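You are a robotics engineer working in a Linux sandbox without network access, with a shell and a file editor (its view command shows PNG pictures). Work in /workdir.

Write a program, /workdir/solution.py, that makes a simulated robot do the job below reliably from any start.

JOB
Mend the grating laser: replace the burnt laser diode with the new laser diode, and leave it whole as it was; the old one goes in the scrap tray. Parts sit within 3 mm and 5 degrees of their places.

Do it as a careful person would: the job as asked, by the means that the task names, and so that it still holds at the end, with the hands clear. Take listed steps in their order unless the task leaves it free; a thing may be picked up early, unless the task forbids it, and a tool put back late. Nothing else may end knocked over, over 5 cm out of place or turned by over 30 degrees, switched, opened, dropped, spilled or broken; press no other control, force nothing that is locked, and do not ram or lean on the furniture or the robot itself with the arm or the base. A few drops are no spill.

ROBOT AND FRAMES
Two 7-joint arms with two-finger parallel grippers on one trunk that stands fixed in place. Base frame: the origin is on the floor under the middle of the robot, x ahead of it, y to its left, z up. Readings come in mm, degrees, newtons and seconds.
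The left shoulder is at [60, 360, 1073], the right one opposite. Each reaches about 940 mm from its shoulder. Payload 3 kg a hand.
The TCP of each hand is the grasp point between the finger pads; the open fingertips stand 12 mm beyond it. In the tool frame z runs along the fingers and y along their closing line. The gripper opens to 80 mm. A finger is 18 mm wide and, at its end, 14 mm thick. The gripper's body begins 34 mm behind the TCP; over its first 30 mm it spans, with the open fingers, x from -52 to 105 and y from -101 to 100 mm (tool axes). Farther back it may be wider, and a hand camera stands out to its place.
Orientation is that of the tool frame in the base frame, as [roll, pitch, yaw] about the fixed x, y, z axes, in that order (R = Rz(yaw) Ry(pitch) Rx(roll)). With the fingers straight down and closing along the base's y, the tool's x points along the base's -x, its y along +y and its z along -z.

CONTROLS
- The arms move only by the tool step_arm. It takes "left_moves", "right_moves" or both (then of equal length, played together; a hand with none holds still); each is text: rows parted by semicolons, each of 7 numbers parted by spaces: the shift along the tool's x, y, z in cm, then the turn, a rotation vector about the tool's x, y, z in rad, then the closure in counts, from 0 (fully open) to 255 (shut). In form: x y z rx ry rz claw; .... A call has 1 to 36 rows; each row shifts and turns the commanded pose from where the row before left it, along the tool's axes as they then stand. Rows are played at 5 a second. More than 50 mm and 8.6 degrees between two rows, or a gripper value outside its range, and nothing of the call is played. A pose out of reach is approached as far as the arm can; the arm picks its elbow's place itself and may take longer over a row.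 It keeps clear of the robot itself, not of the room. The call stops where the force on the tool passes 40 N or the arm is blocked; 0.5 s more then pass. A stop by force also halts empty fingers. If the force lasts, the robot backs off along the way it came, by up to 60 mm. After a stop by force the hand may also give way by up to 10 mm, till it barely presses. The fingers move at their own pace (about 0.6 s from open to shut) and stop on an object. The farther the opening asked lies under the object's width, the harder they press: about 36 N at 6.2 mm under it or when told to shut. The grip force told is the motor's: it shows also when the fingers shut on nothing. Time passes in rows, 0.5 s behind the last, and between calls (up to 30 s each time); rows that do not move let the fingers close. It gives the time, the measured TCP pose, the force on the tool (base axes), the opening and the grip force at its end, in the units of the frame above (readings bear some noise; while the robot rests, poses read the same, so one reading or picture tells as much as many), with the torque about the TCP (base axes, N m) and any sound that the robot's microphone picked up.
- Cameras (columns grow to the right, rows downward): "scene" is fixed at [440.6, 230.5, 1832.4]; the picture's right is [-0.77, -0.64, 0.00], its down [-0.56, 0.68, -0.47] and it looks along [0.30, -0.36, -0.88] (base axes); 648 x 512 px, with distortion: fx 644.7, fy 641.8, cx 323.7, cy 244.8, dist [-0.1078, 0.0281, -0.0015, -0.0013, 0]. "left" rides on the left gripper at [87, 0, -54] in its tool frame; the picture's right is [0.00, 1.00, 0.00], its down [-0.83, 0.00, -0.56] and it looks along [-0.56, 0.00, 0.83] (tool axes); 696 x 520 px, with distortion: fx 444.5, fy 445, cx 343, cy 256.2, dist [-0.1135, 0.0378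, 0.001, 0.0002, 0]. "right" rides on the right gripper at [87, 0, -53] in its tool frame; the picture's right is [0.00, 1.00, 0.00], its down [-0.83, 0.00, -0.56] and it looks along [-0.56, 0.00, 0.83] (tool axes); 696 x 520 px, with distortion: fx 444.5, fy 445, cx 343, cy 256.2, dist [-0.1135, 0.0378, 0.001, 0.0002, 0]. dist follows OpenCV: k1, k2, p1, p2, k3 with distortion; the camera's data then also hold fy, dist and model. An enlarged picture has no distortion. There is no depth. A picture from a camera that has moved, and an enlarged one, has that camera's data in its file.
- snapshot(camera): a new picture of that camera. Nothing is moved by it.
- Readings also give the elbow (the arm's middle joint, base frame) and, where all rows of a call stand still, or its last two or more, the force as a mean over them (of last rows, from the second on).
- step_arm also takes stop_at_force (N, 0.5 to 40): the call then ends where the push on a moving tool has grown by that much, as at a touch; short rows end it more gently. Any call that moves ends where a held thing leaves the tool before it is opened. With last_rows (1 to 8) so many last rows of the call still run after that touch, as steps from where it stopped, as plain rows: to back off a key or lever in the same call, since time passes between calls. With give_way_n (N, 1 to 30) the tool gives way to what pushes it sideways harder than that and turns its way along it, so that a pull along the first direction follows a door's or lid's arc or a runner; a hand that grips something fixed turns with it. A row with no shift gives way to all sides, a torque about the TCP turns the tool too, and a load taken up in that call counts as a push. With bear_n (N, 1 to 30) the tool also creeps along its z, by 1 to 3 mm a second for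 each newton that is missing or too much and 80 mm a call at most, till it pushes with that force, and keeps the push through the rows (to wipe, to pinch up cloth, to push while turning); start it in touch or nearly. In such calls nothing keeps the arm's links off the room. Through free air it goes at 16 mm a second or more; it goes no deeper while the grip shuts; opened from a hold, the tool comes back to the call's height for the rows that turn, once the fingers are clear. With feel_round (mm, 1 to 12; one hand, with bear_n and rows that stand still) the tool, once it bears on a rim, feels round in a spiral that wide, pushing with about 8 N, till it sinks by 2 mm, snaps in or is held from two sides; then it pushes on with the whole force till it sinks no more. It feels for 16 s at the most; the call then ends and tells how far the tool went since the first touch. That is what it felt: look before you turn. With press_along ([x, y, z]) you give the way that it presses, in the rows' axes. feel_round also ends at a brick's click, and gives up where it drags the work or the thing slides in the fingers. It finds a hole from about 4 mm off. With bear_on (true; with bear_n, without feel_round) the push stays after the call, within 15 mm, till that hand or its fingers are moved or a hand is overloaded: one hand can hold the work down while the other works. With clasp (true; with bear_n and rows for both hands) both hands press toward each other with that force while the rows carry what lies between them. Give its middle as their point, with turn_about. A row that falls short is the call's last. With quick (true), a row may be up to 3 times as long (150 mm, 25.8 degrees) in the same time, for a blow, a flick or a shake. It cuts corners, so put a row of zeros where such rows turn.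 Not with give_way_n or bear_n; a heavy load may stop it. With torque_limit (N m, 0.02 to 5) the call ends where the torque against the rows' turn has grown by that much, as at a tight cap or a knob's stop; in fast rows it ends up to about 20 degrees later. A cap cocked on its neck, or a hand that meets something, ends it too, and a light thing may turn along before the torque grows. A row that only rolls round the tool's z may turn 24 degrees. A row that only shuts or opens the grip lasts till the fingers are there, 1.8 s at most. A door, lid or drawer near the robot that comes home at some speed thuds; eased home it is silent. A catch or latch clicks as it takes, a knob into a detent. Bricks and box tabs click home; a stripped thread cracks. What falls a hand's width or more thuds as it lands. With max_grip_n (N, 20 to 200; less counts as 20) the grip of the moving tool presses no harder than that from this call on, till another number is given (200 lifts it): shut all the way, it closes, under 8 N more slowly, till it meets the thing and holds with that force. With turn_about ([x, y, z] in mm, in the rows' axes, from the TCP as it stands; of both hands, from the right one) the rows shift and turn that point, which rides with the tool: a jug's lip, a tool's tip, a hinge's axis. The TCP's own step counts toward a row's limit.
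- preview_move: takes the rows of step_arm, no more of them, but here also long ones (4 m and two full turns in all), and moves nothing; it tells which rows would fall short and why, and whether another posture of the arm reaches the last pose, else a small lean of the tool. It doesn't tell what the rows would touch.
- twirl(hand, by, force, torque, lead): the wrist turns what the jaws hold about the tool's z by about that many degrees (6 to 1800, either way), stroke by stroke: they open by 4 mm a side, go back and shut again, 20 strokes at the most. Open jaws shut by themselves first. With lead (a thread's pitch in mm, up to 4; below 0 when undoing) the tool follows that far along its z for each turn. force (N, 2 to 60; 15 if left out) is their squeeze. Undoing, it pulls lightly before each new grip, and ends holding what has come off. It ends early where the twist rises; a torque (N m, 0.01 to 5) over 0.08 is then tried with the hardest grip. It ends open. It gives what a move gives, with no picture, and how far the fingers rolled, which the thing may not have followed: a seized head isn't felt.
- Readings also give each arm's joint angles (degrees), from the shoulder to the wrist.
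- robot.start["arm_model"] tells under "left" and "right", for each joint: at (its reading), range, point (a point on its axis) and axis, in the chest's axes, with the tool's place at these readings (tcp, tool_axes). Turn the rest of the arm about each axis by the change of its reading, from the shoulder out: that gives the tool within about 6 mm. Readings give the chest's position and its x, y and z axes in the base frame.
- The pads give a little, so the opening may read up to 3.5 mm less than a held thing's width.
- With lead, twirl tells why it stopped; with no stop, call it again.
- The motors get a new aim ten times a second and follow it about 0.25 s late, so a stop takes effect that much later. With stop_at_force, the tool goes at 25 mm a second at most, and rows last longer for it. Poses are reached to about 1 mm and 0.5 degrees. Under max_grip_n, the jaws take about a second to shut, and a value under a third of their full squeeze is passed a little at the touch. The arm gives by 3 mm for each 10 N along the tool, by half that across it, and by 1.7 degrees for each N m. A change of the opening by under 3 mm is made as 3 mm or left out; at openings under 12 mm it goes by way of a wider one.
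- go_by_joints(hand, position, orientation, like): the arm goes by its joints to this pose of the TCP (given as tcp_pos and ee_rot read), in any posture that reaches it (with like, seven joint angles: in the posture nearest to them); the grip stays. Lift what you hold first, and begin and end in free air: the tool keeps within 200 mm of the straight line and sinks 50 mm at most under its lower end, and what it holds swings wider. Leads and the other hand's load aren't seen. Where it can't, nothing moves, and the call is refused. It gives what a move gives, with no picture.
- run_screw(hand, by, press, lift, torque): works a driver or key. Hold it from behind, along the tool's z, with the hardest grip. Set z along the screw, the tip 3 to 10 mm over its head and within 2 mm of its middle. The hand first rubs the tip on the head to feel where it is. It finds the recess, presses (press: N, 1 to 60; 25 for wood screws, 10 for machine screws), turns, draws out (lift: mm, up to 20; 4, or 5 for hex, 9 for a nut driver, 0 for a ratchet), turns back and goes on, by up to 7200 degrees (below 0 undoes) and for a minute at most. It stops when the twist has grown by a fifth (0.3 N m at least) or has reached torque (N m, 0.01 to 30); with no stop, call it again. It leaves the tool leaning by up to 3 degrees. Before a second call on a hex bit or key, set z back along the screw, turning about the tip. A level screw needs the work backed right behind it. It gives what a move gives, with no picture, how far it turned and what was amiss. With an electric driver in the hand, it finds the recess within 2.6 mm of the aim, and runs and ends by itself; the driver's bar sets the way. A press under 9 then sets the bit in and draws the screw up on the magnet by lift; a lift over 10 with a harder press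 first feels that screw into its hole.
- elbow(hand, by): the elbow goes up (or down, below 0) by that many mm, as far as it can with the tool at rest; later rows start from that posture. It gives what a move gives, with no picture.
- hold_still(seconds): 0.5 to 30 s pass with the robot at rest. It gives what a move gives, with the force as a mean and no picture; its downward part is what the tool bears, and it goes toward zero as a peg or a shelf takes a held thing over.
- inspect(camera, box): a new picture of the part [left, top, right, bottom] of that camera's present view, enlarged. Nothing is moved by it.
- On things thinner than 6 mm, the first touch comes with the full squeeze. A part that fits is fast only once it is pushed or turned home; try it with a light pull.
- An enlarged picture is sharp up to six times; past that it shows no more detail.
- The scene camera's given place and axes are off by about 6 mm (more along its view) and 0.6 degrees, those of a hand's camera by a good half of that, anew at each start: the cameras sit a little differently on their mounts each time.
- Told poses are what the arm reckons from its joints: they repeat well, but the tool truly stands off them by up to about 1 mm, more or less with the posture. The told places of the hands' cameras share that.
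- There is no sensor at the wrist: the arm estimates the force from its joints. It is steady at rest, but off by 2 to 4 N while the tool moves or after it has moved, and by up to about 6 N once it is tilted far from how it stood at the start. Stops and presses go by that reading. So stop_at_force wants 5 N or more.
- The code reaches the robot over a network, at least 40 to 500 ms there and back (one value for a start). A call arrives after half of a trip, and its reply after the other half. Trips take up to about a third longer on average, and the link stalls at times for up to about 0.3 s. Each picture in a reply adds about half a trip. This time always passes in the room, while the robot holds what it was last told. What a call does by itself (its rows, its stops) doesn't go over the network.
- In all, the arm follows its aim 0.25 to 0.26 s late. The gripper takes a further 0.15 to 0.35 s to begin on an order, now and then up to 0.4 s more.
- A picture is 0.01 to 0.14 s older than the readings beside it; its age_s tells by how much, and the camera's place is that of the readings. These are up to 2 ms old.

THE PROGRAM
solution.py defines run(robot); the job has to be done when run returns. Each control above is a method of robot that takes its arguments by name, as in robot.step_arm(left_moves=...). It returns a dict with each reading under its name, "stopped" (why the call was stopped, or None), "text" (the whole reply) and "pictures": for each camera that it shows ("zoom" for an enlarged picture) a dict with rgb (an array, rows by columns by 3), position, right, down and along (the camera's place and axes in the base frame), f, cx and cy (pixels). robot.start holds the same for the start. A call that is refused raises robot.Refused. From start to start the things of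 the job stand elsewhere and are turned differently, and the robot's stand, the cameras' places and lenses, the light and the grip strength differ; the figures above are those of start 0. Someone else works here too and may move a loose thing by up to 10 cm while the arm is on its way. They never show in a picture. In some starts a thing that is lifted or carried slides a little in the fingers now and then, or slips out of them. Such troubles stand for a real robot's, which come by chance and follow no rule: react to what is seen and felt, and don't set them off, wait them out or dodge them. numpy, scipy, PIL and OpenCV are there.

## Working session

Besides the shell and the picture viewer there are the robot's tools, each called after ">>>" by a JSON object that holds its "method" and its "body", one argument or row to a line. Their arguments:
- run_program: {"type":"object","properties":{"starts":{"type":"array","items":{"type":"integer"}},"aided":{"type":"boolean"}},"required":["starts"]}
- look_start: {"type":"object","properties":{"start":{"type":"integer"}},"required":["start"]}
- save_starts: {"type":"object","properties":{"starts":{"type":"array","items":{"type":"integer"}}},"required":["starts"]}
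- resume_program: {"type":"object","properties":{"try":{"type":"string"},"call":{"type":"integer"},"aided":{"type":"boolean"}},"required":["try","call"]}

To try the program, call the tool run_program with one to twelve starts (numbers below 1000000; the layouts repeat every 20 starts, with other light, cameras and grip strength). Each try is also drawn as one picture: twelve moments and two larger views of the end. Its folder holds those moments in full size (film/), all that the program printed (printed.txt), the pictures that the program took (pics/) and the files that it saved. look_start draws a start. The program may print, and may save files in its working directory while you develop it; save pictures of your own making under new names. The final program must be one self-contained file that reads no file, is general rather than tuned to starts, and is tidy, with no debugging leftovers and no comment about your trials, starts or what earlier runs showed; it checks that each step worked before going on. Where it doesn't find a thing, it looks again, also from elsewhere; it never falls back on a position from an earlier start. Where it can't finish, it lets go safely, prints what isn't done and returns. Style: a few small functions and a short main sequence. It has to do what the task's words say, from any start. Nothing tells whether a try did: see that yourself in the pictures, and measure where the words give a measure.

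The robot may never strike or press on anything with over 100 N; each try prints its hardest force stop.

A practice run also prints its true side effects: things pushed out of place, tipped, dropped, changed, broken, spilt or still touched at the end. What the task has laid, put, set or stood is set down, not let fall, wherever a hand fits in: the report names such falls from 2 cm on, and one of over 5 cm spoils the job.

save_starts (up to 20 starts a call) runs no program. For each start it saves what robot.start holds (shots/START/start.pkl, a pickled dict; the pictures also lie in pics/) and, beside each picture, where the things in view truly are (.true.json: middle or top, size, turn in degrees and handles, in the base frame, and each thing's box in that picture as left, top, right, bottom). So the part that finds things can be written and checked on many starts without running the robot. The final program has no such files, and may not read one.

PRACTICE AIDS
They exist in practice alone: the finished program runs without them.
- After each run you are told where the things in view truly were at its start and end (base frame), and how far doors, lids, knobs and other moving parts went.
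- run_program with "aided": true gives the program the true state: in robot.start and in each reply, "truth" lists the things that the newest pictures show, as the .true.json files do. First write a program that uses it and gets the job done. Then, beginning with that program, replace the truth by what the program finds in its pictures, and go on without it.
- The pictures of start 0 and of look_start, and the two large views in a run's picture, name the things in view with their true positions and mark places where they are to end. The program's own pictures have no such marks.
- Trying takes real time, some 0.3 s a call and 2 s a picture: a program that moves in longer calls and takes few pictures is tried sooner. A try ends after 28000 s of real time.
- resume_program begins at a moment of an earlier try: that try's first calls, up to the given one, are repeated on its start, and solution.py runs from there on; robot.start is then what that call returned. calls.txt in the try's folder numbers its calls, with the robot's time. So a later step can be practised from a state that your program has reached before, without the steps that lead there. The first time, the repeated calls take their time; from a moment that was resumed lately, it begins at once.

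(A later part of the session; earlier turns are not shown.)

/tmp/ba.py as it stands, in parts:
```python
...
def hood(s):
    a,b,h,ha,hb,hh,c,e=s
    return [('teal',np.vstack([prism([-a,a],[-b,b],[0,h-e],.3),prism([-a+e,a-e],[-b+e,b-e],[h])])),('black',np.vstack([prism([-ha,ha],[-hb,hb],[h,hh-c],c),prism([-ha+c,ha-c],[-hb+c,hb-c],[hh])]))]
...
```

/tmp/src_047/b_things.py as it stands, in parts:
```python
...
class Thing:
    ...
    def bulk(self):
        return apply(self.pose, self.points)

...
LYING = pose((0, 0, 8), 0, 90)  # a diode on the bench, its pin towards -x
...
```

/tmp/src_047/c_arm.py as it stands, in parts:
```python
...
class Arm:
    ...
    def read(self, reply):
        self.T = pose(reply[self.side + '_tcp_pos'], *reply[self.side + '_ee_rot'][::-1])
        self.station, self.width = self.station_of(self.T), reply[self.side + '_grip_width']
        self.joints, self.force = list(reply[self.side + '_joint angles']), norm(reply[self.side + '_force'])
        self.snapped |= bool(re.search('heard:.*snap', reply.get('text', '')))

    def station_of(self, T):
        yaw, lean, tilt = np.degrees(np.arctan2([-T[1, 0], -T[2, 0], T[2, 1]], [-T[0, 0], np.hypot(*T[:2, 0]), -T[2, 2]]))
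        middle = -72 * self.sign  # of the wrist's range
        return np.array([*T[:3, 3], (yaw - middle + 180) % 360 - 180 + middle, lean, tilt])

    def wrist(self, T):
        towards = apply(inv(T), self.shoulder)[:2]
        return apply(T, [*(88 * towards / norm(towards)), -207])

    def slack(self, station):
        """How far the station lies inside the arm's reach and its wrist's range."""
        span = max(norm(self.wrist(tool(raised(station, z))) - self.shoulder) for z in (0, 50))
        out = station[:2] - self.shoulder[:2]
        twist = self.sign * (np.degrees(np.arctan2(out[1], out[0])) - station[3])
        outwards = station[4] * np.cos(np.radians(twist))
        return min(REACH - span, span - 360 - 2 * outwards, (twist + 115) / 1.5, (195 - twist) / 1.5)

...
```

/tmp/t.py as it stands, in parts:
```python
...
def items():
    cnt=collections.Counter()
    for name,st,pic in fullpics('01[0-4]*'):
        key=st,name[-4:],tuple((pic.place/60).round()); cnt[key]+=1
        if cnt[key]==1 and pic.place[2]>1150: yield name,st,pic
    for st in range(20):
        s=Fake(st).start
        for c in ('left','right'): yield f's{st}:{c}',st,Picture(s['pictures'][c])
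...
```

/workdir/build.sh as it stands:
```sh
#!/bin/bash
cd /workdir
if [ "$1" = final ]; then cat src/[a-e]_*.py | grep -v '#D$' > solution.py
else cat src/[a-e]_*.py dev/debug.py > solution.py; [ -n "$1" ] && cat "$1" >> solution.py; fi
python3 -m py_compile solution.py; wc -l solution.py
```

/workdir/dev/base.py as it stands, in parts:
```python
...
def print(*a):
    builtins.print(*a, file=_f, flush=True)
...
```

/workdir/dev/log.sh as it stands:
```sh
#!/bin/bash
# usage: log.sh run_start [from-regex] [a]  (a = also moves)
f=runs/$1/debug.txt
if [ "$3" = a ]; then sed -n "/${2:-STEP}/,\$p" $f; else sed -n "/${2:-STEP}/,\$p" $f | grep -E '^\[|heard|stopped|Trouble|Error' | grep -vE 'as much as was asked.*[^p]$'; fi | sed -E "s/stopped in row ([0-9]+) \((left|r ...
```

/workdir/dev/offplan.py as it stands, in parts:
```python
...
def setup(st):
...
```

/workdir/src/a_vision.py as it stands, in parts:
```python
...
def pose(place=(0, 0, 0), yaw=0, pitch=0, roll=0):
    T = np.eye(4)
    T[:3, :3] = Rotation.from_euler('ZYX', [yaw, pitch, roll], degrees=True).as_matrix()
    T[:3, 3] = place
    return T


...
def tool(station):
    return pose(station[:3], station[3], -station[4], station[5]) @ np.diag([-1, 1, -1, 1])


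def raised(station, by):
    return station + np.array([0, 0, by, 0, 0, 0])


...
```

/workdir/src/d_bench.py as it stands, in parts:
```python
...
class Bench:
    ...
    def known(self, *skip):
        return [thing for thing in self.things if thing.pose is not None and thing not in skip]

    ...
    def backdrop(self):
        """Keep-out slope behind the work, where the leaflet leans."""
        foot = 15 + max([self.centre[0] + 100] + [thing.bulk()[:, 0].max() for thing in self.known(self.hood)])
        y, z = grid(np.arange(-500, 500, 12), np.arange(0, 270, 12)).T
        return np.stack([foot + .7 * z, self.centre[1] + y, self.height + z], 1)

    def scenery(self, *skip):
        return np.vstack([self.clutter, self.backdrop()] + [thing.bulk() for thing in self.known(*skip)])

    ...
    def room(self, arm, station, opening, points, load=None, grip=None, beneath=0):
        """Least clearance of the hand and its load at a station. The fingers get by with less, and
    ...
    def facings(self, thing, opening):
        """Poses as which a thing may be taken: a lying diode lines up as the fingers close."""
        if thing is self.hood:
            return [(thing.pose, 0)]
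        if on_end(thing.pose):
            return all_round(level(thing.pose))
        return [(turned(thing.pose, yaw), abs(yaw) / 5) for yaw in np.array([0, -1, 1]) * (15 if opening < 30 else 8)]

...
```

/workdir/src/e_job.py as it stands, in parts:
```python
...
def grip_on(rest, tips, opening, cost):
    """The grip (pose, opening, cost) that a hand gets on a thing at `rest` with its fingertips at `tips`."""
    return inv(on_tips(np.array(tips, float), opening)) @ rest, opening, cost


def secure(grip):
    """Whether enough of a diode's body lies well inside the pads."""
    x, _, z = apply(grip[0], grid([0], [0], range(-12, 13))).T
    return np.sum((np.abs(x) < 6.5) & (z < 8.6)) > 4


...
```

```bash
cd /workdir && cat src/e_*.py
```

```text
# ---------------------------------------------------------------- grips and places

def grip_on(rest, tips, opening, cost):
    """The grip (pose, opening, cost) that a hand gets on a thing at `rest` with its fingertips at `tips`."""
    return inv(on_tips(np.array(tips, float), opening)) @ rest, opening, cost


def secure(grip):
    """Whether enough of a diode's body lies well inside the pads."""
    x, _, z = apply(grip[0], grid([0], [0], range(-12, 13))).T
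    return np.sum((np.abs(x) < 6.5) & (z < 8.6)) > 4


# The hood is taken by the sides of its handle or, failing that, by the ends.
HOOD_GRIPS = [grip_on(np.eye(4), (0, 0, 60, yaw, lean, 0), 32, abs(lean) / 20)
              for yaw, lean in product((0, 180), (-50, -40, -30, -15, 0, 10, 20))]
HOOD_GRIPS += [grip_on(np.eye(4), (0, 0, 60, yaw, lean, 0), 66, 6 + abs(lean) / 20)
               for yaw, lean in product((90, 270), (-55, -45, -30, -15, 0, 15, 30, 45))]
# Slanted grips serve both a lying and an upright diode; flat ones take a loose diode by its sides or its ends.
SLANTED_GRIPS = [grip_on(LYING, (5, 0, .5, 0, -lean, 0), 25, abs(lean - 46) / 4) for lean in (40, 46, 52)]
FLAT_GRIPS = [grip_on(LYING, (x, y, .5, yaw, lean, tilt), 25, (abs(x) + abs(tilt)) / 3 + abs(y) + abs(lean) / 20)
              for x, (y, tilt), yaw, lean in product((0, -7, 7, -12, 12), ((0, 0), (-2.5, 0), (2.5, 0), (0, -8), (0, 8)),
                                                     (0, 180), (-45, -30, -15, 0, 15, 26))]
FLAT_GRIPS += [grip_on(LYING, (-5, y, z, yaw, lean, 0), 44, 2 + abs(y) / 3 + z / 2 + abs(lean) / 20)
               for y, z, yaw, lean in product((0, -5, 5), (.5, 3), (90, 270), (-45, -35, -27, -20, -12, 0, 15, 26))]
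FLAT_GRIPS += [grip_on(INVERTED, (0, 0, 3, 0, lean, 0), 25, 0) for lean in (-40, -35)]
FLAT_GRIPS = list(filter(secure, FLAT_GRIPS))
HOLD_SPOTS = [(-57, 0), (-54, -25), (-6, -31), (8, -23), (4, 26)]  # on the plate, in the laser's frame


def hood_spots(bench):
    x, y = bench.laser.pose[:2, 3]
    spots = bench.bare_spots(x + np.arange(-45, 16, 15), y + np.outer((-1, 1), (210, 230, 250)).ravel(), (55, 75), 6)
    return [(T @ pose(yaw=heading(bench.hood.pose) + yaw), cost + abs(yaw) / 20) for T, cost in spots for yaw in (0, -25, 25)]


def diode_spots(bench):
    """Bare places beside the tray. The side where the bench looks more broken costs extra: the way
    there may lead over a gap."""
    x, y = bench.tray.pose[:2, 3]
    sides = sorted((-1, 1), key=lambda side: bench.roughness(pose((x, y + 160 * side, bench.height)), (20, 90)))
    return [place for side, extra in zip(sides, (0, 9))
            for T, cost in bench.bare_spots(x + np.arange(-45, 16, 20), y + side * np.arange(90, 241, 30), (35, 35), 7)
            for place in all_round(T @ LYING, cost + extra)]


def regrip_spots(bench):
    """Those of the bare places from which the new diode can be taken in a slanted grip. One that
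    stands on its head cannot be laid flat, only tipped so far that it sinks onto its side."""
    grip, opening, _ = SLANTED_GRIPS[1]
    around = [(arm, bench.obstacles(arm, bench.new)) for arm in bench.arms]
    rated = [(T, cost, max(bench.best(arm, [(T, 0)], grip, opening, points)[0] for arm, points in around))
             for T, cost in diode_spots(bench)]
    good = min(8, max(ease for _, _, ease in rated))
    rest = inv(LYING) @ TIPPED if upright(-bench.new.pose) else np.eye(4)
    return [(T @ rest, cost + max(0, good - ease)) for T, cost, ease in rated if ease > good - 6]


def tray_spots(bench):
    return [place for x, (rest, cost) in product((0, -12, 12), ((LYING, 0), (pose((0, 0, 14), 0, 65), 4), (TIPPED, 6)))
            for place in all_round(bench.tray.pose @ pose((x, 0, TRAY_FLOOR)) @ rest, cost)]


def socket_spots(bench):
    return all_round(bench.laser.pose @ SOCKET)


def hold_spots(bench, arm):
    """Poses in which this hand's shut fingertips can press on the laser's plate."""
    points, places = bench.scenery(), []
    for (x, y), yaw, lean, tilt in product(HOLD_SPOTS, range(0, 360, 10), (-55, -40, 30, 43), (0, -14, 14)):
        T = bench.laser.pose @ on_tips(np.array([x, y, PLATE, yaw, lean, tilt], float), 0)
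        towards = (bench.burnt.pose - T)[:2, 3]
        ease = bench.best(arm, [(T, 0)], np.eye(4), 0, points)[0]
        if ease > 3:
            cost = (abs(y) + max(x, 0) + 3 * abs(tilt)) / 12 + 8 - ease / 2 - 4 * T[:2, 2] @ towards / norm(towards)
            places.append((T, cost))
    return sorted(places, key=lambda place: place[1])


def best_hold(bench, puller, station, places):
    """The (ease, station) at which the other hand keeps clear of one that pulls from this station."""
    swept = np.vstack([hand_points(tool(raised(station, z)), 22) for z in (-12, 0, 15, 30)])
    opposite = [(T, cost) for T, cost in places if T[:2, 2] @ tool(station)[:2, 2] < -.15]
    return bench.best(bench.other(puller), opposite, np.eye(4), 0, swept)[:2]


# ---------------------------------------------------------------- handling

def approach(bench, thing, *wishes):
    """Bring a hand over the thing as last seen from close by; None where no grip suits."""
    arm = None
    for _ in range(5):
        way = bench.plan(thing, *wishes)
        if not way or (way[0] is arm and arm.over(way[3])):
            return way
        arm, _, _, station = way
        bench.make_way(arm)
        bench.travel(arm, raised(station, 60), 80)
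        if not bench.look_round(arm, thing):
            break
    bench.tried.append((arm, station))
    raise Trouble(f'the {thing.name} is not where it was seen')


def take(bench, thing, grips, goals, least=-9, aid=None):
    """Close a hand on the thing in a grip that suits one of the goals; give the arm, or None."""
    way = approach(bench, thing, grips, goals, least, aid)
    if not way:
        return None
    arm, grip, opening, station = way
    arm.set_opening(opening)
    arm.move(raised(station, 45), raised(station, 24))
    short = arm.touch(station)
    if short < 3.5:
        arm.grasp()
    note('take', thing.name, f'short {short:.1f} width {arm.width}') #D
    if short >= 3.5 or not 10 < arm.width < opening - 4:
        bench.tried.append((arm, station))
        arm.release()
        raise Trouble(f'the fingers missed the {thing.name}')
    thing.fallen = False
    arm.load, arm.grip = thing, pose((station - arm.station)[:3] @ arm.T[:3, :3] * (1, 0, 1)) @ grip
    return arm


def pick(bench, thing, grips, goals, least=-9):
    """Take a loose thing and lift it; it is put back if it slides meanwhile. Give the arm, or None."""
    arm = take(bench, thing, grips, goals, least)
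    if arm:
        width, station = arm.width, arm.station
        arm.lift(20)
        if abs(arm.width - width) > .8:
            thing.fallen = True
            arm.touch(station, 6)
            arm.release()
            raise Trouble(f'the {thing.name} slid in the fingers')
    return arm


def carry(bench, arm, goals, above):
    """Bring the load over the easiest goal, see how it sits in the hand, and give that goal."""
    for _ in range(3):
        grip = arm.grip
        _, station, goal = bench.best(arm, goals, grip, arm.width + 9, bench.obstacles(arm), arm.load)
        note('carry', arm.load.name, f'{_:.1f}', station) #D
        if goal is None:
            raise Trouble(f'there is no room to put the {arm.load.name}')
        bench.travel(arm, raised(station, above))
        arm.measure_grip()
        if near(grip, arm.grip, 8, 6):
            return goal
    raise Trouble(f'the {arm.load.name} keeps sliding in the fingers')


def carry_to(bench, arm, target, goals_of, above):
    """Carry the load over a goal on the target, and give that goal as seen from there."""
    for _ in range(3):
        before, goal = target.pose, carry(bench, arm, goals_of(bench), above)
        if not bench.look(arm, target):
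            break
        if near(before, target.pose, 10, 10):
            return target.pose @ inv(before) @ goal
    raise Trouble(f'the {target.name} is not where it was')


def lay(arm, goal):
    """Set the load down on the goal beneath it and let go."""
    station = arm.station_of(goal @ inv(arm.grip))
    arm.move(raised(station, 22))
    short = arm.touch(raised(station, -10), 6) - 10
    note('lay', arm.load.name, f'short {short:.1f}') #D
    if abs(short) > 7:
        raise Trouble(f'the {arm.load.name} finds no footing there')
    arm.release()


def pull_out(bench, arm):
    """Draw the diode out of its socket while the other hand holds the laser down."""
    helper, station = bench.other(arm), arm.station
    _, hold = best_hold(bench, arm, station, hold_spots(bench, helper))
    if hold is None:
        raise Trouble('there is no room to hold the laser down')
    above = raised(hold, 12)
    behind = above - np.append(50 * tool(hold)[:3, 2], [0, 0, 0])
    bench.travel(helper, behind, 0)
    try:
        bumped = helper.follow([above], 4, stop_at_force=9)['stopped']
        short = 99 if bumped else helper.touch(raised(hold, -10)) - 10
        note('hold', helper.side, f'{_:.1f}', hold, f'short {short:.1f}') #D
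        if not -5 < short < 6:
            bench.tried.append((arm, station))
            raise Trouble('the fingertips missed the laser')
        helper.press(26, bear_on=True)
        try:
            arm.lift(30, 2.5)
            if arm.force > 13:
                arm.follow([station], 2.5)
                raise Trouble('the burnt diode sits fast')
        finally:
            helper.ease_off()
    finally:
        helper.move(*([] if helper.station[2] > above[2] else [above]), behind, step=8)
        bench.make_way(arm)


def sink(arm, seat, above, rim):
    """Lower the load into its seat, feeling for it where it stops higher than `rim`; give the seat's station."""
    station = arm.station_of(seat @ inv(arm.grip))
    arm.move(raised(station, above))
    short = arm.touch(raised(station, -6), 6) - 6
    note('sink', arm.load.name, f'short {short:.1f}', arm.station - station) #D
    if rim < short < 16:
        arm.press(10, feel_round=4)
        arm.ease_off()
        note('felt', arm.station - station) #D
    return station


def push_home(arm, forces, radii):
    """Push down, wiggling ever wider against the friction, until the diode is heard to snap in."""
    for force, radius in zip(forces, radii):
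        if not arm.snapped:
            arm.press(force, radius)
            note('pushed', force, radius, arm.snapped) #D
    arm.ease_off()


def regroup(bench):
    """Set down whatever is held, unless it sits fast, and go back to the lookouts."""
    for arm in bench.arms:
        if arm.load and not arm.follow([raised(arm.station, 20)], 2, stop_at_force=7)['stopped']:
            try:
                bench.make_way(arm)
                lay(arm, carry(bench, arm, hood_spots(bench) if arm.load is bench.hood else diode_spots(bench), 30))
            except Trouble:
                if arm.load:
                    arm.touch(raised(arm.station, bench.height - arm.station[2]), 6)
        if arm.load:
            arm.release()
    bench.park()


# ---------------------------------------------------------------- the job

def survey(bench):
    """finding the laser and the scrap tray"""
    for arm in bench.arms:
        bench.park(arm)
        if not arm.calibrate():
            bench.make_way(arm)
            bench.travel(arm, bench.post(arm, 'overhead'), 80)
            arm.calibrate()
    bench.search(bench.hood)
    bench.laser.pose = level(bench.hood.pose) @ inv(COVER)
    bench.centre = bench.laser.pose[:3, 3] - (50, 0, 0)
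    cells = bench.centre + grid(range(-300, 300, 6), range(-500, 500, 6), [12])
    for arm in bench.arms:
        bench.park(arm)
        pic = arm.picture()
        bench.views.append((pic, pic.roughness()))
        bench.clutter = np.vstack([bench.clutter, cells[pic.at(pic.mask('blue'), cells) > 0] + (0, 0, 12)])
        for thing in (bench.tray, bench.holder, bench.new):
            if thing.pose is None:
                bench.look(arm, thing, pic)
    if bench.tray.pose is None:
        bench.search(bench.tray)


def watch_laser(bench):
    """The laser's pose, always seen in the same way so that the errors of two looks cancel."""
    bench.laser.pose[2, 3] = bench.height
    bench.watcher = bench.search(bench.laser, [bench.watcher, bench.other(bench.watcher)])
    return bench.laser.pose


def take_hood(bench, goals):
    arm = take(bench, bench.hood, HOOD_GRIPS, goals)
    if not arm:
        raise Trouble('the hood is out of reach')
    return arm


def put_hood_aside(bench):
    """Lay the hood on a bare place, unless it already stands clear of the laser."""
    if near(bench.hood.pose, bench.laser.pose, 150) or not upright(bench.hood.pose):
        arm = take_hood(bench, hood_spots(bench))
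        arm.measure_grip()
        if bench.home is None:
            bench.home = level(arm.T @ arm.grip)
            bench.laser.pose = bench.home @ inv(COVER)
        arm.lift(12, 3)
        arm.lift(48)
        lay(arm, carry(bench, arm, hood_spots(bench), 30))


def open_laser(bench):
    """taking the hood off"""
    undisturbed = bench.home is None
    bench.search(bench.hood)
    put_hood_aside(bench)
    seen = watch_laser(bench)
    if undisturbed and near(seen @ COVER, bench.home, 12):
        bench.seat = inv(seen) @ bench.home
    bench.burnt.pose = seen @ SOCKET
    note('seat', show(inv(seen) @ bench.home)) #D


def in_tray(bench, diode):
    return (np.abs(apply(inv(bench.tray.pose), diode.pose[:3, 3])) < (42, 32, 24)).all()


def in_socket(bench, diode):
    if diode.pose is not None: note('in socket', diode.name, apply(inv(bench.laser.pose @ SOCKET), diode.pose[:3, 3])) #D
    return diode.pose is not None and upright(diode.pose) and near(diode.pose, bench.laser.pose @ SOCKET, 13)


def find_with_laser(bench, diode):
    """Look for the laser and for a diode, which goes along with it while in the socket."""
    riding = in_socket(bench, diode)
    arm = bench.search(bench.laser)
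    if riding:
        diode.pose = bench.laser.pose @ SOCKET
    bench.search(diode, [arm, bench.other(arm)])


def take_burnt_diode(bench):
    if not in_socket(bench, bench.burnt):
        return pick(bench, bench.burnt, SLANTED_GRIPS + FLAT_GRIPS, tray_spots(bench))
    places = {arm: hold_spots(bench, bench.other(arm)) for arm in bench.arms}
    arm = take(bench, bench.burnt, SLANTED_GRIPS, tray_spots(bench), -9,
               lambda arm, station: best_hold(bench, arm, station, places[arm])[0])
    if arm:
        pull_out(bench, arm)
    return arm


def scrap_burnt_diode(bench):
    """putting the burnt diode in the scrap tray"""
    diode, tray = bench.burnt, bench.tray
    bench.search(tray)
    find_with_laser(bench, diode)
    if in_tray(bench, diode):
        return
    arm = take_burnt_diode(bench)
    if not arm:
        raise Trouble('the burnt diode is out of reach')
    lay(arm, carry_to(bench, arm, tray, tray_spots, 40))
    if not (bench.look(arm, tray) and bench.look(arm, diode) and in_tray(bench, diode)):
        raise Trouble('the burnt diode is not seen in the tray')


def pick_new_diode(bench):
    """Pick the new diode up in a slanted grip, laying it on a better place first where need be."""
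    arm = pick(bench, bench.new, SLANTED_GRIPS, socket_spots(bench), 4)
    if arm:
        return arm
    bench.peer(bench.new)
    spots = regrip_spots(bench)
    arm = pick(bench, bench.new, FLAT_GRIPS, spots)
    if arm:
        lay(arm, carry(bench, arm, spots, 30))
        return pick(bench, bench.new, SLANTED_GRIPS, socket_spots(bench))


def insert_new_diode(bench):
    """Put the pin into the socket, push as hard as the grip allows and let go; give the arm."""
    arm = pick_new_diode(bench)
    if not arm:
        raise Trouble('the new diode is out of reach')
    station = sink(arm, carry_to(bench, arm, bench.laser, socket_spots, 45), 16, 7.5)
    push_home(arm, (24, 24), (0, 1.5))
    note('inserted', arm.station - station) #D
    if not arm.snapped and arm.station[2] - station[2] > 7.5:
        raise Trouble('the new diode does not go in')
    arm.release()
    return arm


def press_new_diode(bench):
    """Press on the diode's head with the lowest edge of the shut fingertips; give the arm."""
    way = approach(bench, bench.new, SLANTED_GRIPS, socket_spots(bench), -9)
    if not (way and in_socket(bench, bench.new)):
        raise Trouble('the new diode cannot be pressed home')
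    arm, _, _, station = way
    station[:3] += apply(bench.new.pose, (0, 0, 12.4)) - apply(tool(station), (8 * np.sign(station[4]), 0, 11))
    arm.set_opening(0)
    arm.move(raised(station, 30), raised(station, 12))
    short = arm.touch(raised(station, -8)) - 8
    note('thumb', f'short {short:.1f}', station) #D
    if abs(short) < 7:
        push_home(arm, (18, 25, 30, 30, 30, 30), (0, 0, 0, 1, 2, 3))
    arm.lift(30)
    return arm


def fit_new_diode(bench):
    """fitting the new diode"""
    diode, laser = bench.new, bench.laser
    find_with_laser(bench, diode)
    arm = None if in_socket(bench, diode) else insert_new_diode(bench)
    if not (arm and arm.snapped):
        arm = press_new_diode(bench)
    if bench.look_round(arm, diode):
        home = in_socket(bench, diode) and (arm.snapped or (diode.pose - laser.pose @ SOCKET)[2, 3] < 1.5)
    else:
        home = arm.snapped
    if not home:
        raise Trouble('the new diode is not home')


def hood_seat(bench):
    """Where the hood belongs: at the first try, where it was, shifted as the laser has been since;
    after any mishap, where a close look shows the laser."""
    seen, seat, bench.seat = watch_laser(bench), bench.seat, None
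    if seat is None:
        bench.peer(bench.laser)
        seen, seat = bench.laser.pose, turned(COVER, 180 * (seen[:3, 0] @ bench.home[:3, 0] < 0))
    return pose([*(seen @ seat)[:2, 3], bench.home[2, 3]], heading(seen @ seat))


def close_laser(bench):
    """putting the hood back"""
    hood = bench.hood
    bench.search(hood)
    put_hood_aside(bench)
    seat = hood_seat(bench)
    arm = take_hood(bench, [(seat, 0)])
    arm.lift(20)
    station = sink(arm, carry(bench, arm, [(seat, 0)], 62), 58, 2)
    if abs(arm.station[2] - station[2]) > 3.5:
        raise Trouble('the hood does not go down')
    arm.release()
    seen = bench.look(arm, hood)
    note('closed', show(inv(seat) @ hood.pose)) #D
    if not (seen and near(hood.pose, seat, 8, 4) and upright(hood.pose, 1.8) and hood.pose[2, 3] - seat[2, 3] < 3):
        hood.fallen = True
        raise Trouble('the hood sits askew')


def persist(robot, bench, step):
    """Do a step, beginning it anew from a fresh look after each mishap."""
    for attempt in range(6):
        try:
            if attempt:
                regroup(bench)
            note('STEP', step.__name__, attempt) #D
            step(bench)
            return True
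        except (Trouble, robot.Refused) as trouble:
            note('TROUBLE', trouble) #D
            print(f'{step.__name__}: {trouble}'[:150])
    return False


def run(robot):
    bench = Bench(robot)
    steps = [survey, open_laser, scrap_burnt_diode, fit_new_diode, close_laser]
    while steps and persist(robot, bench, steps[0]):
        steps.pop(0)
    persist(robot, bench, regroup)
    print('Not done: ' + ', '.join(step.__doc__ for step in steps) if steps else 'The laser is mended.')
```

```bash
cd /workdir && cat dev/offplan.py dev/regrip.py dev/exp0.py dev/exp1.py; W=170 dev/log.sh 049_start147 'STEP fit' | head -60; ls runs/049_start147 | head -20
```

```text
exec(open('/workdir/dev/vis.py').read())
np.set_printoptions(precision=0)
VERB[0]=False
def place(arm,st,w=80):
    arm.station=np.array(st,float); arm.T=tool(st); arm.width=w
def setup(st):
    rb=Fake(st); b=Bench(rb); Tr=truth(st); P=lambda n,z:pose([*Tr[n]['centre'][:2],z],Tr[n]['yaw']) if n in Tr else None
    b.laser.pose=P('grating laser',870); b.hood.pose=b.laser.pose@pose((0,0,24)); b.tray.pose=P('scrap tray',870); b.holder.pose=P('diode holder',870)
    b.centre=b.laser.pose[:3,3]-(50,0,0)
    for a in b.arms: place(a,b.post(a,'lookout'))
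    ly=b.laser.pose[1,3]
    b.roughness=lambda T,r: 0.02 if T[1,3]<ly-100 else .3
    if 'ball driver' in Tr:
        b.clutter=apply(P('ball driver',870),shell([[(-85,-15),(-11,11),(20,24)]]))
    return b,Tr
LAST={}
def note(*a,shot=None): LAST[a[0]]=a
def desc(w): return 'NONE' if not w else f'{w[0].side[0]} e{LAST["way"][3]} y{w[3][3]:.0f} l{w[3][4]:.0f} t{w[3][5]:.0f} o{w[2]}'
def check(b,D,tag):
    t=time.time()
    spots=hood_spots(b); w=b.plan(b.hood,HOOD_GRIPS,spots,-9); out=f'{tag:2} hood {desc(w)}'
    b.hood.pose=b.best(w[0],spots,w[1],30,b.obstacles(w[0],b.hood),b.hood)[2] if w else spots[0][0]
    b.burnt.pose=b.laser.pose@SOCKET
    places={arm:hold_spots(b,b.other(arm)) for arm in b.arms}
    w=b.plan(b.burnt,SLANTED_GRIPS,tray_spots(b),-9,lambda arm,st: best_hold(b,arm,st,places[arm])[0])
    if w:
        e,h=best_hold(b,w[0],w[3],places[w[0]])
        pts=np.vstack([hand_points(tool(raised(w[3],z)),15) for z in range(-12,31,6)])
        out+=f' | burnt {desc(w)} hold e{e:.1f} y{h[3]:.0f} l{h[4]:.0f} {apply(inv(b.laser.pose),h[:3])[:2]} gap {gap(tool(h),np.vstack([HAND,fingers(0)]),pts):.0f} {time.time()-t:.0f}s'
    else: out+=f' | NO PULL {[len(p) for p in places.values()]}'
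    b.burnt.pose=None
    for T in D:
        b.new.pose=T; w=b.plan(b.new,SLANTED_GRIPS,socket_spots(b),4)
        if w: out+=f' | direct {desc(w)}'
        else:
            sp=regrip_spots(b); w=b.plan(b.new,FLAT_GRIPS,sp,-9); out+=f' | stage {desc(w)}'
    print(out,f'{time.time()-t:.0f}s',flush=True)
if __name__=='__main__':
  for st in map(int,sys.argv[1:]) if sys.argv[1:] else range(20):
    b,Tr=setup(st); d=Tr['new laser diode']
    D=[pose([*d['centre'][:2],870],d['yaw']+e)@LYING@pose((0,0,5)) for e in (90,-90)]; b.new.pose=D[0]
    check(b,D,st)
import os
src=open('/workdir/dev/topview.py').read(); exec(src[:src.index("if __name__")])
src=open('/workdir/dev/offplan.py').read(); exec(src[src.index('VERB'):src.index("if __name__")])
np.set_printoptions(precision=0)
for run in sys.argv[1:]:
    st=int(run.split('start')[-1]); b,Tr=setup(st%20); del b.roughness; t=time.time()
    L=open(f'/workdir/runs/{run}/debug.txt').read()
    for pic in lookouts(run):
        b.views.append((pic,pic.roughness()))
    sp=hood_spots(b); w=b.plan(b.hood,HOOD_GRIPS,sp,-9); b.hood.pose=b.best(w[0],sp,w[1],30,b.obstacles(w[0],b.hood),b.hood)[2]
    m=[x for x in re.findall(r'look \w+ new diode (\S+) (\S+) \[(.*?)\] yaw \S+ z \[(.*?)\]',L) if float(x[1])>.8][0]
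    z=eval(m[3]); b.new.pose=pose([*np.array(m[2].split(),float)[:2],878],np.degrees(np.arctan2(z[1],z[0])),90)
    x,y=b.tray.pose[:2,3]
    out=f'{st:3} rough R/L '+'/'.join('%.2f'%b.roughness(pose((x,y+160*s,870)),(20,90)) for s in (-1,1))+f' hood {(b.hood.pose-b.laser.pose)[:2,3]}'
    w=b.plan(b.new,SLANTED_GRIPS,socket_spots(b),4)
    if w: print(out,'direct',desc(w)); continue
    sp=regrip_spots(b); w=b.plan(b.new,FLAT_GRIPS,sp,-9)
    if not w: print(out,'NONE'); continue
    out+=' '+desc(w); arm=w[0]; place(b.other(arm),b.post(b.other(arm),'aside')); place(arm,raised(w[3],20),15)
    e,stn,goal=b.best(arm,sp,w[1],w[2]-1,b.obstacles(arm,b.new),b.new)
    out+=f' -> {goal[:2,3]-(x,y)} e{e:.1f} turn {stn[3]-w[3][3]:.0f}'
    b.new.pose=goal; place(arm,raised(stn,45),25); w=b.plan(b.new,SLANTED_GRIPS,socket_spots(b),-9)
    print(out,'then',desc(w),'%.0fs'%(time.time()-t),flush=True)

class _R:
    def __init__(s, robot):
        s.robot, s.Refused = robot, robot.Refused
        s.start = dict(robot.start)
        s.start.update({'chest position': [0, 0, 1073.], 'arm_model': {'left': {'point': [[60, 360, 0]]}, 'right': {'point': [[60, -360, 0]]}}})
    def __getattr__(s, n): return getattr(s.robot, n)
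def tell(arm, tag, *names):
    r = arm.robot.snapshot(camera=arm.side)
    print(tag, arm.station, 'F', np.array(r.get(arm.side + '_force', [0])), 'g', r.get(arm.side + '_grip_force'), 'snap' * arm.snapped,
          [(t['centre'], t['yaw'], t['tilt']) for t in r['truth'] if any(n in t['name'] for n in names or ['new'])])
    return r
def run(robot):
    robot = _Spy(_R(robot))
    try: exp(robot, Arm(robot, 'right'), Arm(robot, 'left'))
    except Exception: print(traceback.format_exc()[-600:])
    pickle.dump(_SHOTS, open('shots.pkl', 'wb'))
# resume helper: a bench whose laser comes from the truth
import inspect as _inspect
def resumed(robot):
    bench = Bench(robot)
    for a in bench.arms:
        a.posture = [6.7, -18.5, 8.4, 128.0, 2.8, 70.3, 13.7] if a.side == 'left' else [18.5, -17.4, 9.1, 114.8, 2.8, 82.4, 26.7]
        a.opening = 80
        robot.snapshot(camera=a.side)
    t = _TRUTH['grating laser']
    bench.laser.pose = pose([*t['centre'][:2], 870], t['yaw'])
    bench.centre = bench.laser.pose[:3, 3] - (50, 0, 0)
    bench.home = bench.laser.pose @ COVER
    for arm in bench.arms:
        bench.park(arm); arm.calibrate()
        pic = arm.picture()
        bench.views.append((pic, pic.roughness()))
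        for thing in (bench.tray, bench.holder, bench.hood):
            if thing.pose is None: bench.look(arm, thing, pic)
    return bench
[91] STEP fit_new_diode 0 
[91] in socket new diode [-20.8 100. -49.1] 
[96] look right laser 0.93 0.88 [803.9 -126.3 868. ] yaw -86.6 ERR [4.9 -0.3 -2. ] ty -87.0 s28
[98] look right new diode 0.45 0.86 [897.3 -74.2 879.4] yaw -60.7 z [0.49, -0.872, -0.005] ERR [2.9 -3.9 1.4] ty 29.0 tilt 90 s29
[98] in socket new diode [-16.5 96.4 -47.3] 
[102] look right new diode 1.00 0.99 [894.1 -72.1 879. ] yaw -60.8 z [0.488, -0.873, -0.007] ERR [-0.3 -1.7 1. ] ty 29.0 tilt 90 s30
[103] way new diode right -4.6 [891.7 -67.7 886.3 209. -26.9 -0.4] 44 2 
[105] look right new diode NOT SEEN s31
[106] look right new diode 0.96 0.99 [951.1 -55.4 879.2] yaw -34.3 z [0.826, -0.564, 0.004] ERR [2. 2.4 1.2] ty 56.0 tilt 90 s32
[106] TROUBLE the new diode is out of reach 
[107] STEP fit_new_diode 1 
[107] in socket new diode [-32.1 151.2 -47.4] 
[109] look right laser 0.87 0.82 [802.1 -127.6 869.4] yaw -87.0 ERR [3.1 -1.6 -0.6] ty -87.0 s33
[111] look right new diode 0.55 0.95 [955.1 -59.4 877.7] yaw -33.9 z [0.83, -0.557, 0.006] ERR [5.9 -1.6 -0.4] ty 56.0 tilt 90 s34
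[111] in socket new diode [-30.2 156.3 -50.4] 
[115] look right new diode 0.98 0.97 [951.4 -58.9 877.5] yaw -35.4 z [0.815, -0.579, 0.023] ERR [2.3 -1. -0.6] ty 56.0 tilt 90 s35
[115] TROUBLE the new diode is out of reach 
[116] STEP fit_new_diode 2 
[116] in socket new diode [-31. 152.7 -50.5] 
[118] look right laser 0.88 0.77 [801. -129. 870.] yaw -87.3 ERR [2. -3. -0.] ty -87.0 s36
[120] look right new diode 0.47 0.98 [956.3 -58.8 876.3] yaw -35.2 z [0.817, -0.576, 0.02] ERR [7.2 -0.9 -1.8] ty 56.0 tilt 90 s37
[120] in socket new diode [-32.8 158.5 -52.4] 
[123] look right new diode 1.00 0.97 [951.3 -58.8 877.9] yaw -35.7 z [0.812, -0.583, 0.027] ERR [2.2 -0.8 -0.2] ty 56.0 tilt 90 s38
[123] TROUBLE the new diode is out of reach 
[124] STEP fit_new_diode 3 
[124] in socket new diode [-33.1 153.5 -50.8] 
[126] look right laser 0.90 0.77 [800. -129.7 870.9] yaw -87.5 ERR [1. -3.7 0.9] ty -87.0 s39
[128] look right new diode 0.50 0.97 [955. -59.6 877.5] yaw -35.7 z [0.812, -0.583, 0.024] ERR [6. -1.7 -0.7] ty 56.0 tilt 90 s40
[128] in socket new diode [-33.2 157.9 -52.1] 
[131] look right new diode 1.00 0.97 [951.7 -58.6 877.6] yaw -36.0 z [0.808, -0.588, 0.033] ERR [2.6 -0.7 -0.6] ty 56.0 tilt 90 s41
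[131] TROUBLE the new diode is out of reach 
[132] STEP fit_new_diode 4 
[132] in socket new diode [-34.4 154.6 -52. ] 
[134] look right laser 0.88 0.82 [802.8 -127.3 869. ] yaw -86.9 ERR [3.8 -1.3 -1. ] ty -87.0 s42
[136] look right new diode 0.50 0.96 [955.1 -59.9 878. ] yaw -36.0 z [0.808, -0.588, 0.03] ERR [6. -1.9 -0.1] ty 56.0 tilt 90 s43
[136] in socket new diode [-29.2 155.7 -49.7] 
[139] look right new diode 0.98 0.98 [951.3 -59. 878.1] yaw -35.9 z [0.809, -0.587, 0.031] ERR [2.2 -1. -0.1] ty 56.0 tilt 90 s44
[139] TROUBLE the new diode is out of reach 
[140] STEP fit_new_diode 5 
[140] in socket new diode [-30.3 152. -49.7] 
[142] look right laser 0.91 0.86 [803.6 -126.9 868.3] yaw -86.8 ERR [4.6 -0.9 -1.7] ty -87.0 s45
[144] look right new diode 0.50 0.97 [953.8 -61. 878.9] yaw -35.9 z [0.809, -0.587, 0.029] ERR [4.8 -3. 0.8] ty 56.0 tilt 90 s46
[144] in socket new diode [-27.4 153.7 -48. ] 
[147] look right new diode 0.96 0.98 [951.3 -58.8 877.9] yaw -35.9 z [0.809, -0.586, 0.031] ERR [2.2 -0.9 -0.3] ty 56.0 tilt 90 s47
[147] TROUBLE the new diode is out of reach 
[147] STEP regroup 0 
calls.txt
debug.txt
film
film.png
pics
printed.txt
shot000.jpg
shot001.jpg
shot002.jpg
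shot003.jpg
shot004.jpg
shot005.jpg
shot006.jpg
shot007.jpg
shot008.jpg
shot009.jpg
shot010.jpg
shot011.jpg
shot012.jpg
shot013.jpg
```

```bash
cd /workdir && export OMP_NUM_THREADS=1 OPENBLAS_NUM_THREADS=1 && cat > /tmp/far.py <<'EOF'
src=open('/workdir/dev/offplan.py').read(); exec(src[:src.index("if __name__")])
b,Tr=setup(7)
for k,v in Tr.items(): print(k, v.get('centre'), v.get('size'), v.get('yaw'))
b.hood.pose=pose((760,-360,870),-87)
b.new.pose=pose((951,-58,878),-35,90)
print([a.shoulder for a in b.arms])
pts=b.scenery(b.new); print('foot',b.backdrop()[:,0].min())
nob=np.vstack([b.clutter]+[t.bulk() for t in b.known(b.new)])
res=[]
for arm in b.arms:
  for x,y,z,yaw,lean,op in [(x,0,.5,yaw,lean,25) for x in (0,) for yaw in (0,180) for lean in (-60,-52,-45,-30,-15,0,15,26)]+[(-5,0,.5,yaw,lean,44) for yaw in (90,270) for lean in (-60,-52,-45,-30,-15,0,15,26)]:
    g=grip_on(LYING,(x,y,z,yaw,lean,0),op,0)
    for T,c in b.facings(b.new,op):
        st=arm.station_of(T@inv(g[0]))
        span=max(norm(arm.wrist(tool(raised(st,zz)))-arm.shoulder) for zz in (0,50))
        res.append((span,arm.side,yaw,lean,op,st.round(),round(arm.slack(st),1),round(b.room(arm,st,op,pts),1),round(b.room(arm,st,op,nob),1),secure(g)))
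for r in sorted(res,key=lambda r:r[0])[:40]: print(*r)
EOF
python3 /tmp/far.py
```

```text
grating laser [799.0, -126.0, 895.0] [132.0, 84.0, 50.0] -86.0
laser hood [797.0, -126.0, 932.0] [127.0, 82.0, 77.0] -86.0
new laser diode [892.0, -66.0, 878.0] [16.0, 16.0, 35.0] 29.0
ecdl scrap None [84.0, 64.0] 92.0
scrap tray [660.0, -131.0, 881.0] [90.0, 70.0, 22.0] 92.0
ball driver [747.0, 163.0, 881.0] [170.0, 22.0, 22.0] 80.0
white lint-free cloth [832.0, -348.0, 871.0] None None
diode holder [690.0, -32.0, 879.0] [38.0, 72.0, 18.0] -90.0
[array([  60., -360., 1073.]), array([  60.,  360., 1073.])]
foot 980.8280120444208
735.8297122915425 right 270 -60 44 [947. -55. 884. 227. -60.   0.] -19.8 -14.9 -14.9 True
740.2512723823589 right 270 -52 44 [947. -55. 885. 227. -52.   0.] -24.3 -3.0 -3.0 True
741.928781848184 right 270 -60 44 [947. -55. 884. 235. -60.   0.] -25.9 -11.6 -11.6 True
746.7902681352364 right 270 -45 44 [947. -55. 885. 227. -45.   0.] -30.8 2.5 7.2 True
746.9679859976204 right 270 -52 44 [947. -55. 885. 235. -52.   0.] -31.0 -3.1 -1.6 True
747.946620788911 right 180 -60 25 [951. -58. 884. 160. -60.  -0.] -31.9 -12.0 -12.0 True
751.9531713792636 right 270 -60 44 [947. -56. 884. 243. -60.   0.] -36.0 -13.5 -9.6 True
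753.0332238066692 right 180 -52 25 [951. -58. 885. 160. -52.  -0.] -37.0 -2.0 -2.0 True
753.6950470453723 right 270 -45 44 [947. -55. 885. 235. -45.   0.] -37.7 -2.3 8.4 True
756.8648104496659 right 270 -52 44 [947. -56. 885. 243. -52.   0.] -40.9 -11.3 0.3 True
759.71022942322 right 180 -45 25 [951. -58. 885. 160. -45.  -0.] -43.7 9.0 9.0 True
763.2300688597613 right 270 -45 44 [947. -56. 885. 243. -45.   0.] -47.2 -9.0 9.0 True
770.2248175745659 right 270 -30 44 [947. -55. 885. 227. -30.   0.] -54.2 1.2 15.0 True
773.047439099275 right 180 -60 25 [951. -58. 884. 145. -60.  -0.] -57.0 -9.6 -9.6 True
776.0976768164718 right 270 -30 44 [947. -55. 885. 235. -30.   0.] -60.1 -2.3 15.0 True
776.9624271612348 right 180 -52 25 [951. -58. 885. 145. -52.  -0.] -61.0 0.3 0.3 True
777.2796702962005 left 180 -60 25 [ 951.  -58.  884. -215.  -60.   -0.] -61.3 -9.7 -9.7 True
777.6157978260139 left 180 -60 25 [ 951.  -58.  884. -200.  -60.   -0.] -61.6 -16.3 -16.3 True
777.9237937759539 left 180 -52 25 [ 951.  -58.  885. -200.  -52.   -0.] -61.9 -2.0 -2.0 True
778.3764117508177 left 180 -52 25 [ 951.  -58.  885. -215.  -52.   -0.] -62.4 0.3 0.3 True
778.611480876763 right 90 26 44 [947. -55. 885.  47.  26.   0.] -62.6 0.6 8.3 True
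779.2967298807904 left 180 -60 25 [ 951.  -58.  884. -230.  -60.   -0.] -63.3 -9.6 -9.6 True
781.5802991068066 right 180 -30 25 [951. -58. 885. 160. -30.  -0.] -65.6 15.0 15.0 True
782.1866673604893 right 180 -45 25 [951. -58. 885. 145. -45.  -0.] -66.2 9.0 9.0 True
782.709681835768 left 180 -45 25 [ 951.  -58.  885. -200.  -45.   -0.] -66.7 9.0 9.0 True
783.4427110395739 left 180 -52 25 [ 951.  -58.  885. -230.  -52.   -0.] -67.4 -3.2 0.3 True
783.4832373220493 left 180 -45 25 [ 951.  -58.  885. -215.  -45.   -0.] -67.5 9.0 9.0 True
783.6801611749296 right 270 -30 44 [947. -56. 885. 243. -30.   0.] -67.7 -9.4 15.0 True
783.8998995221598 right 90 26 44 [947. -55. 885.  55.  26.   0.] -67.9 -2.6 15.0 True
789.1412108933179 right 0 26 25 [951. -58. 885. -20.  26.   0.] -73.1 15.0 15.0 True
789.9264517015793 left 180 -45 25 [ 951.  -58.  885. -230.  -45.   -0.] -73.9 -2.0 8.0 True
790.6808944453725 right 90 26 44 [947. -56. 885.  63.  26.   0.] -74.7 -9.4 15.0 True
799.0082178733692 right 180 -30 25 [951. -58. 885. 145. -30.  -0.] -83.0 8.8 15.0 True
805.0269042110539 right 0 26 25 [951. -58. 885. -35.  26.   0.] -89.0 7.2 15.0 True
806.4763414620764 left 180 -30 25 [ 951.  -58.  885. -200.  -30.   -0.] -90.5 15.0 15.0 True
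806.8322436297116 right 90 15 44 [947. -55. 884.  47.  15.  -0.] -90.8 -0.8 15.0 True
806.8322436297116 right 270 -15 44 [947. -55. 884. 227. -15.   0.] -90.8 -0.8 15.0 True
807.3443843196221 left 180 -30 25 [ 951.  -58.  885. -215.  -30.   -0.] -91.3 8.8 15.0 True
809.6275607490879 right 180 -60 25 [951. -58. 884. 130. -60.  -0.] -93.6 -9.6 -9.6 True
810.1028364705854 right 90 15 44 [947. -55. 884.  55.  15.  -0.] -94.1 -8.3 15.0 True
```

View /workdir/runs/049_start147/film.png

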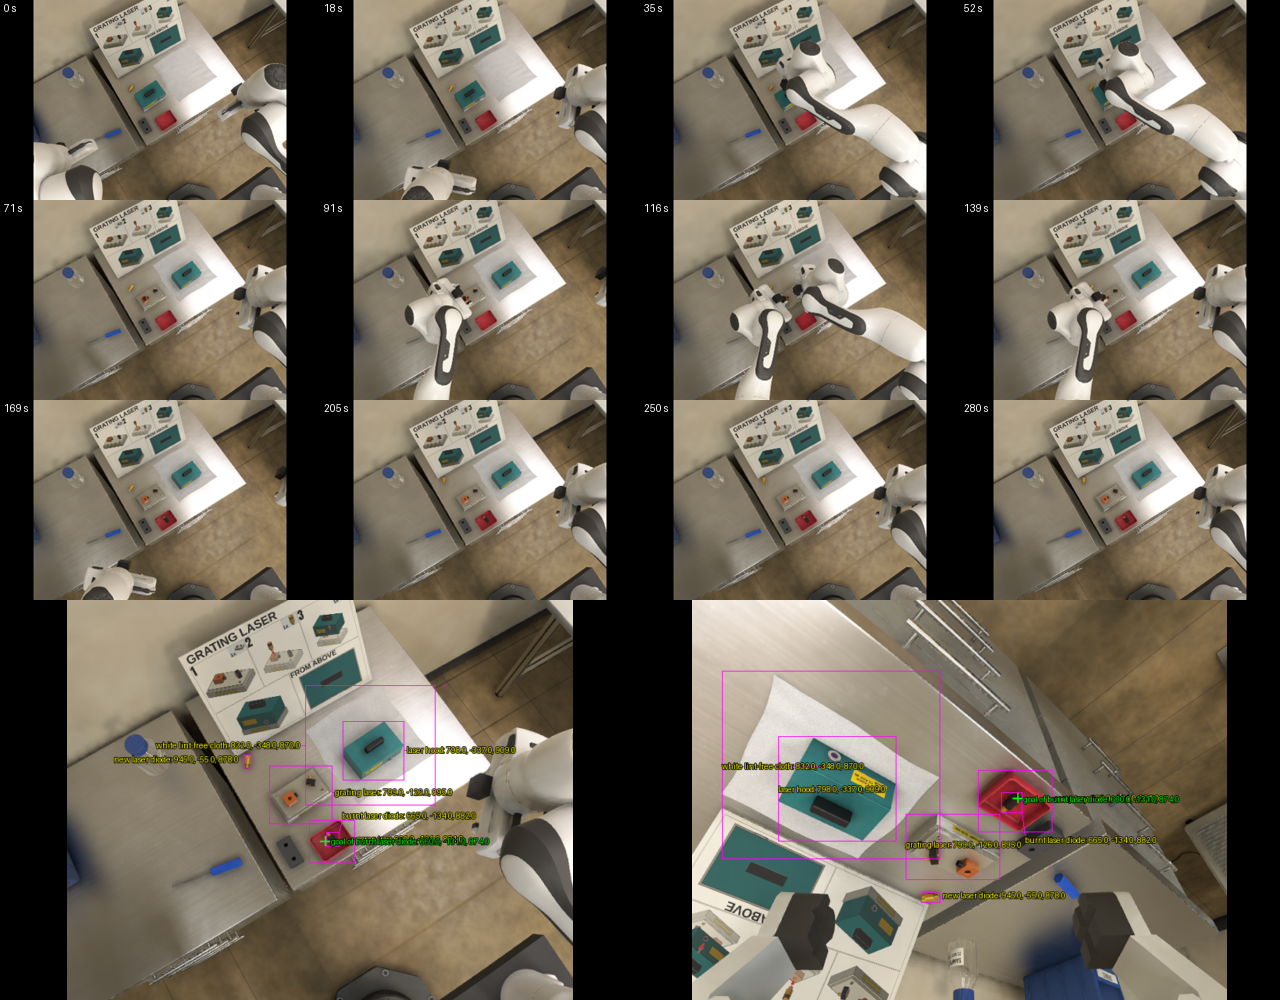

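```bash
cd /workdir && ./build.sh final && grep -n 'note(\|show(\|#D\|rough_share' solution.py; awk 'length>130' solution.py | wc -l; python3 -m pyflakes solution.py 2>&1 | head; python3 - <<'EOF'
import re,ast
s=open('/workdir/solution.py').read()
t=ast.parse(s)
names=[n.name for n in ast.walk(t) if isinstance(n,(ast.FunctionDef,ast.ClassDef))]+[x.id for n in t.body if isinstance(n,ast.Assign) for x in n.targets if isinstance(x,ast.Name)]
for n in set(names):
    if len(re.findall(r'\b'+n+r'\b',s))<2: print('unused',n)
attrs=set(re.findall(r'self\.(\w+)',s))
for a in attrs:
    if len(re.findall(r'\.'+a+r'\b',s))<2: print('attr once',a)
EOF
cp solution.py /tmp/final_050.py; rm -rf /tmp/src_050; cp -r src /tmp/src_050
```

```text
1241 solution.py
0
python3.13: No module named pyflakes
unused run
attr once backdrop
attr once on_hood
attr once facings
```

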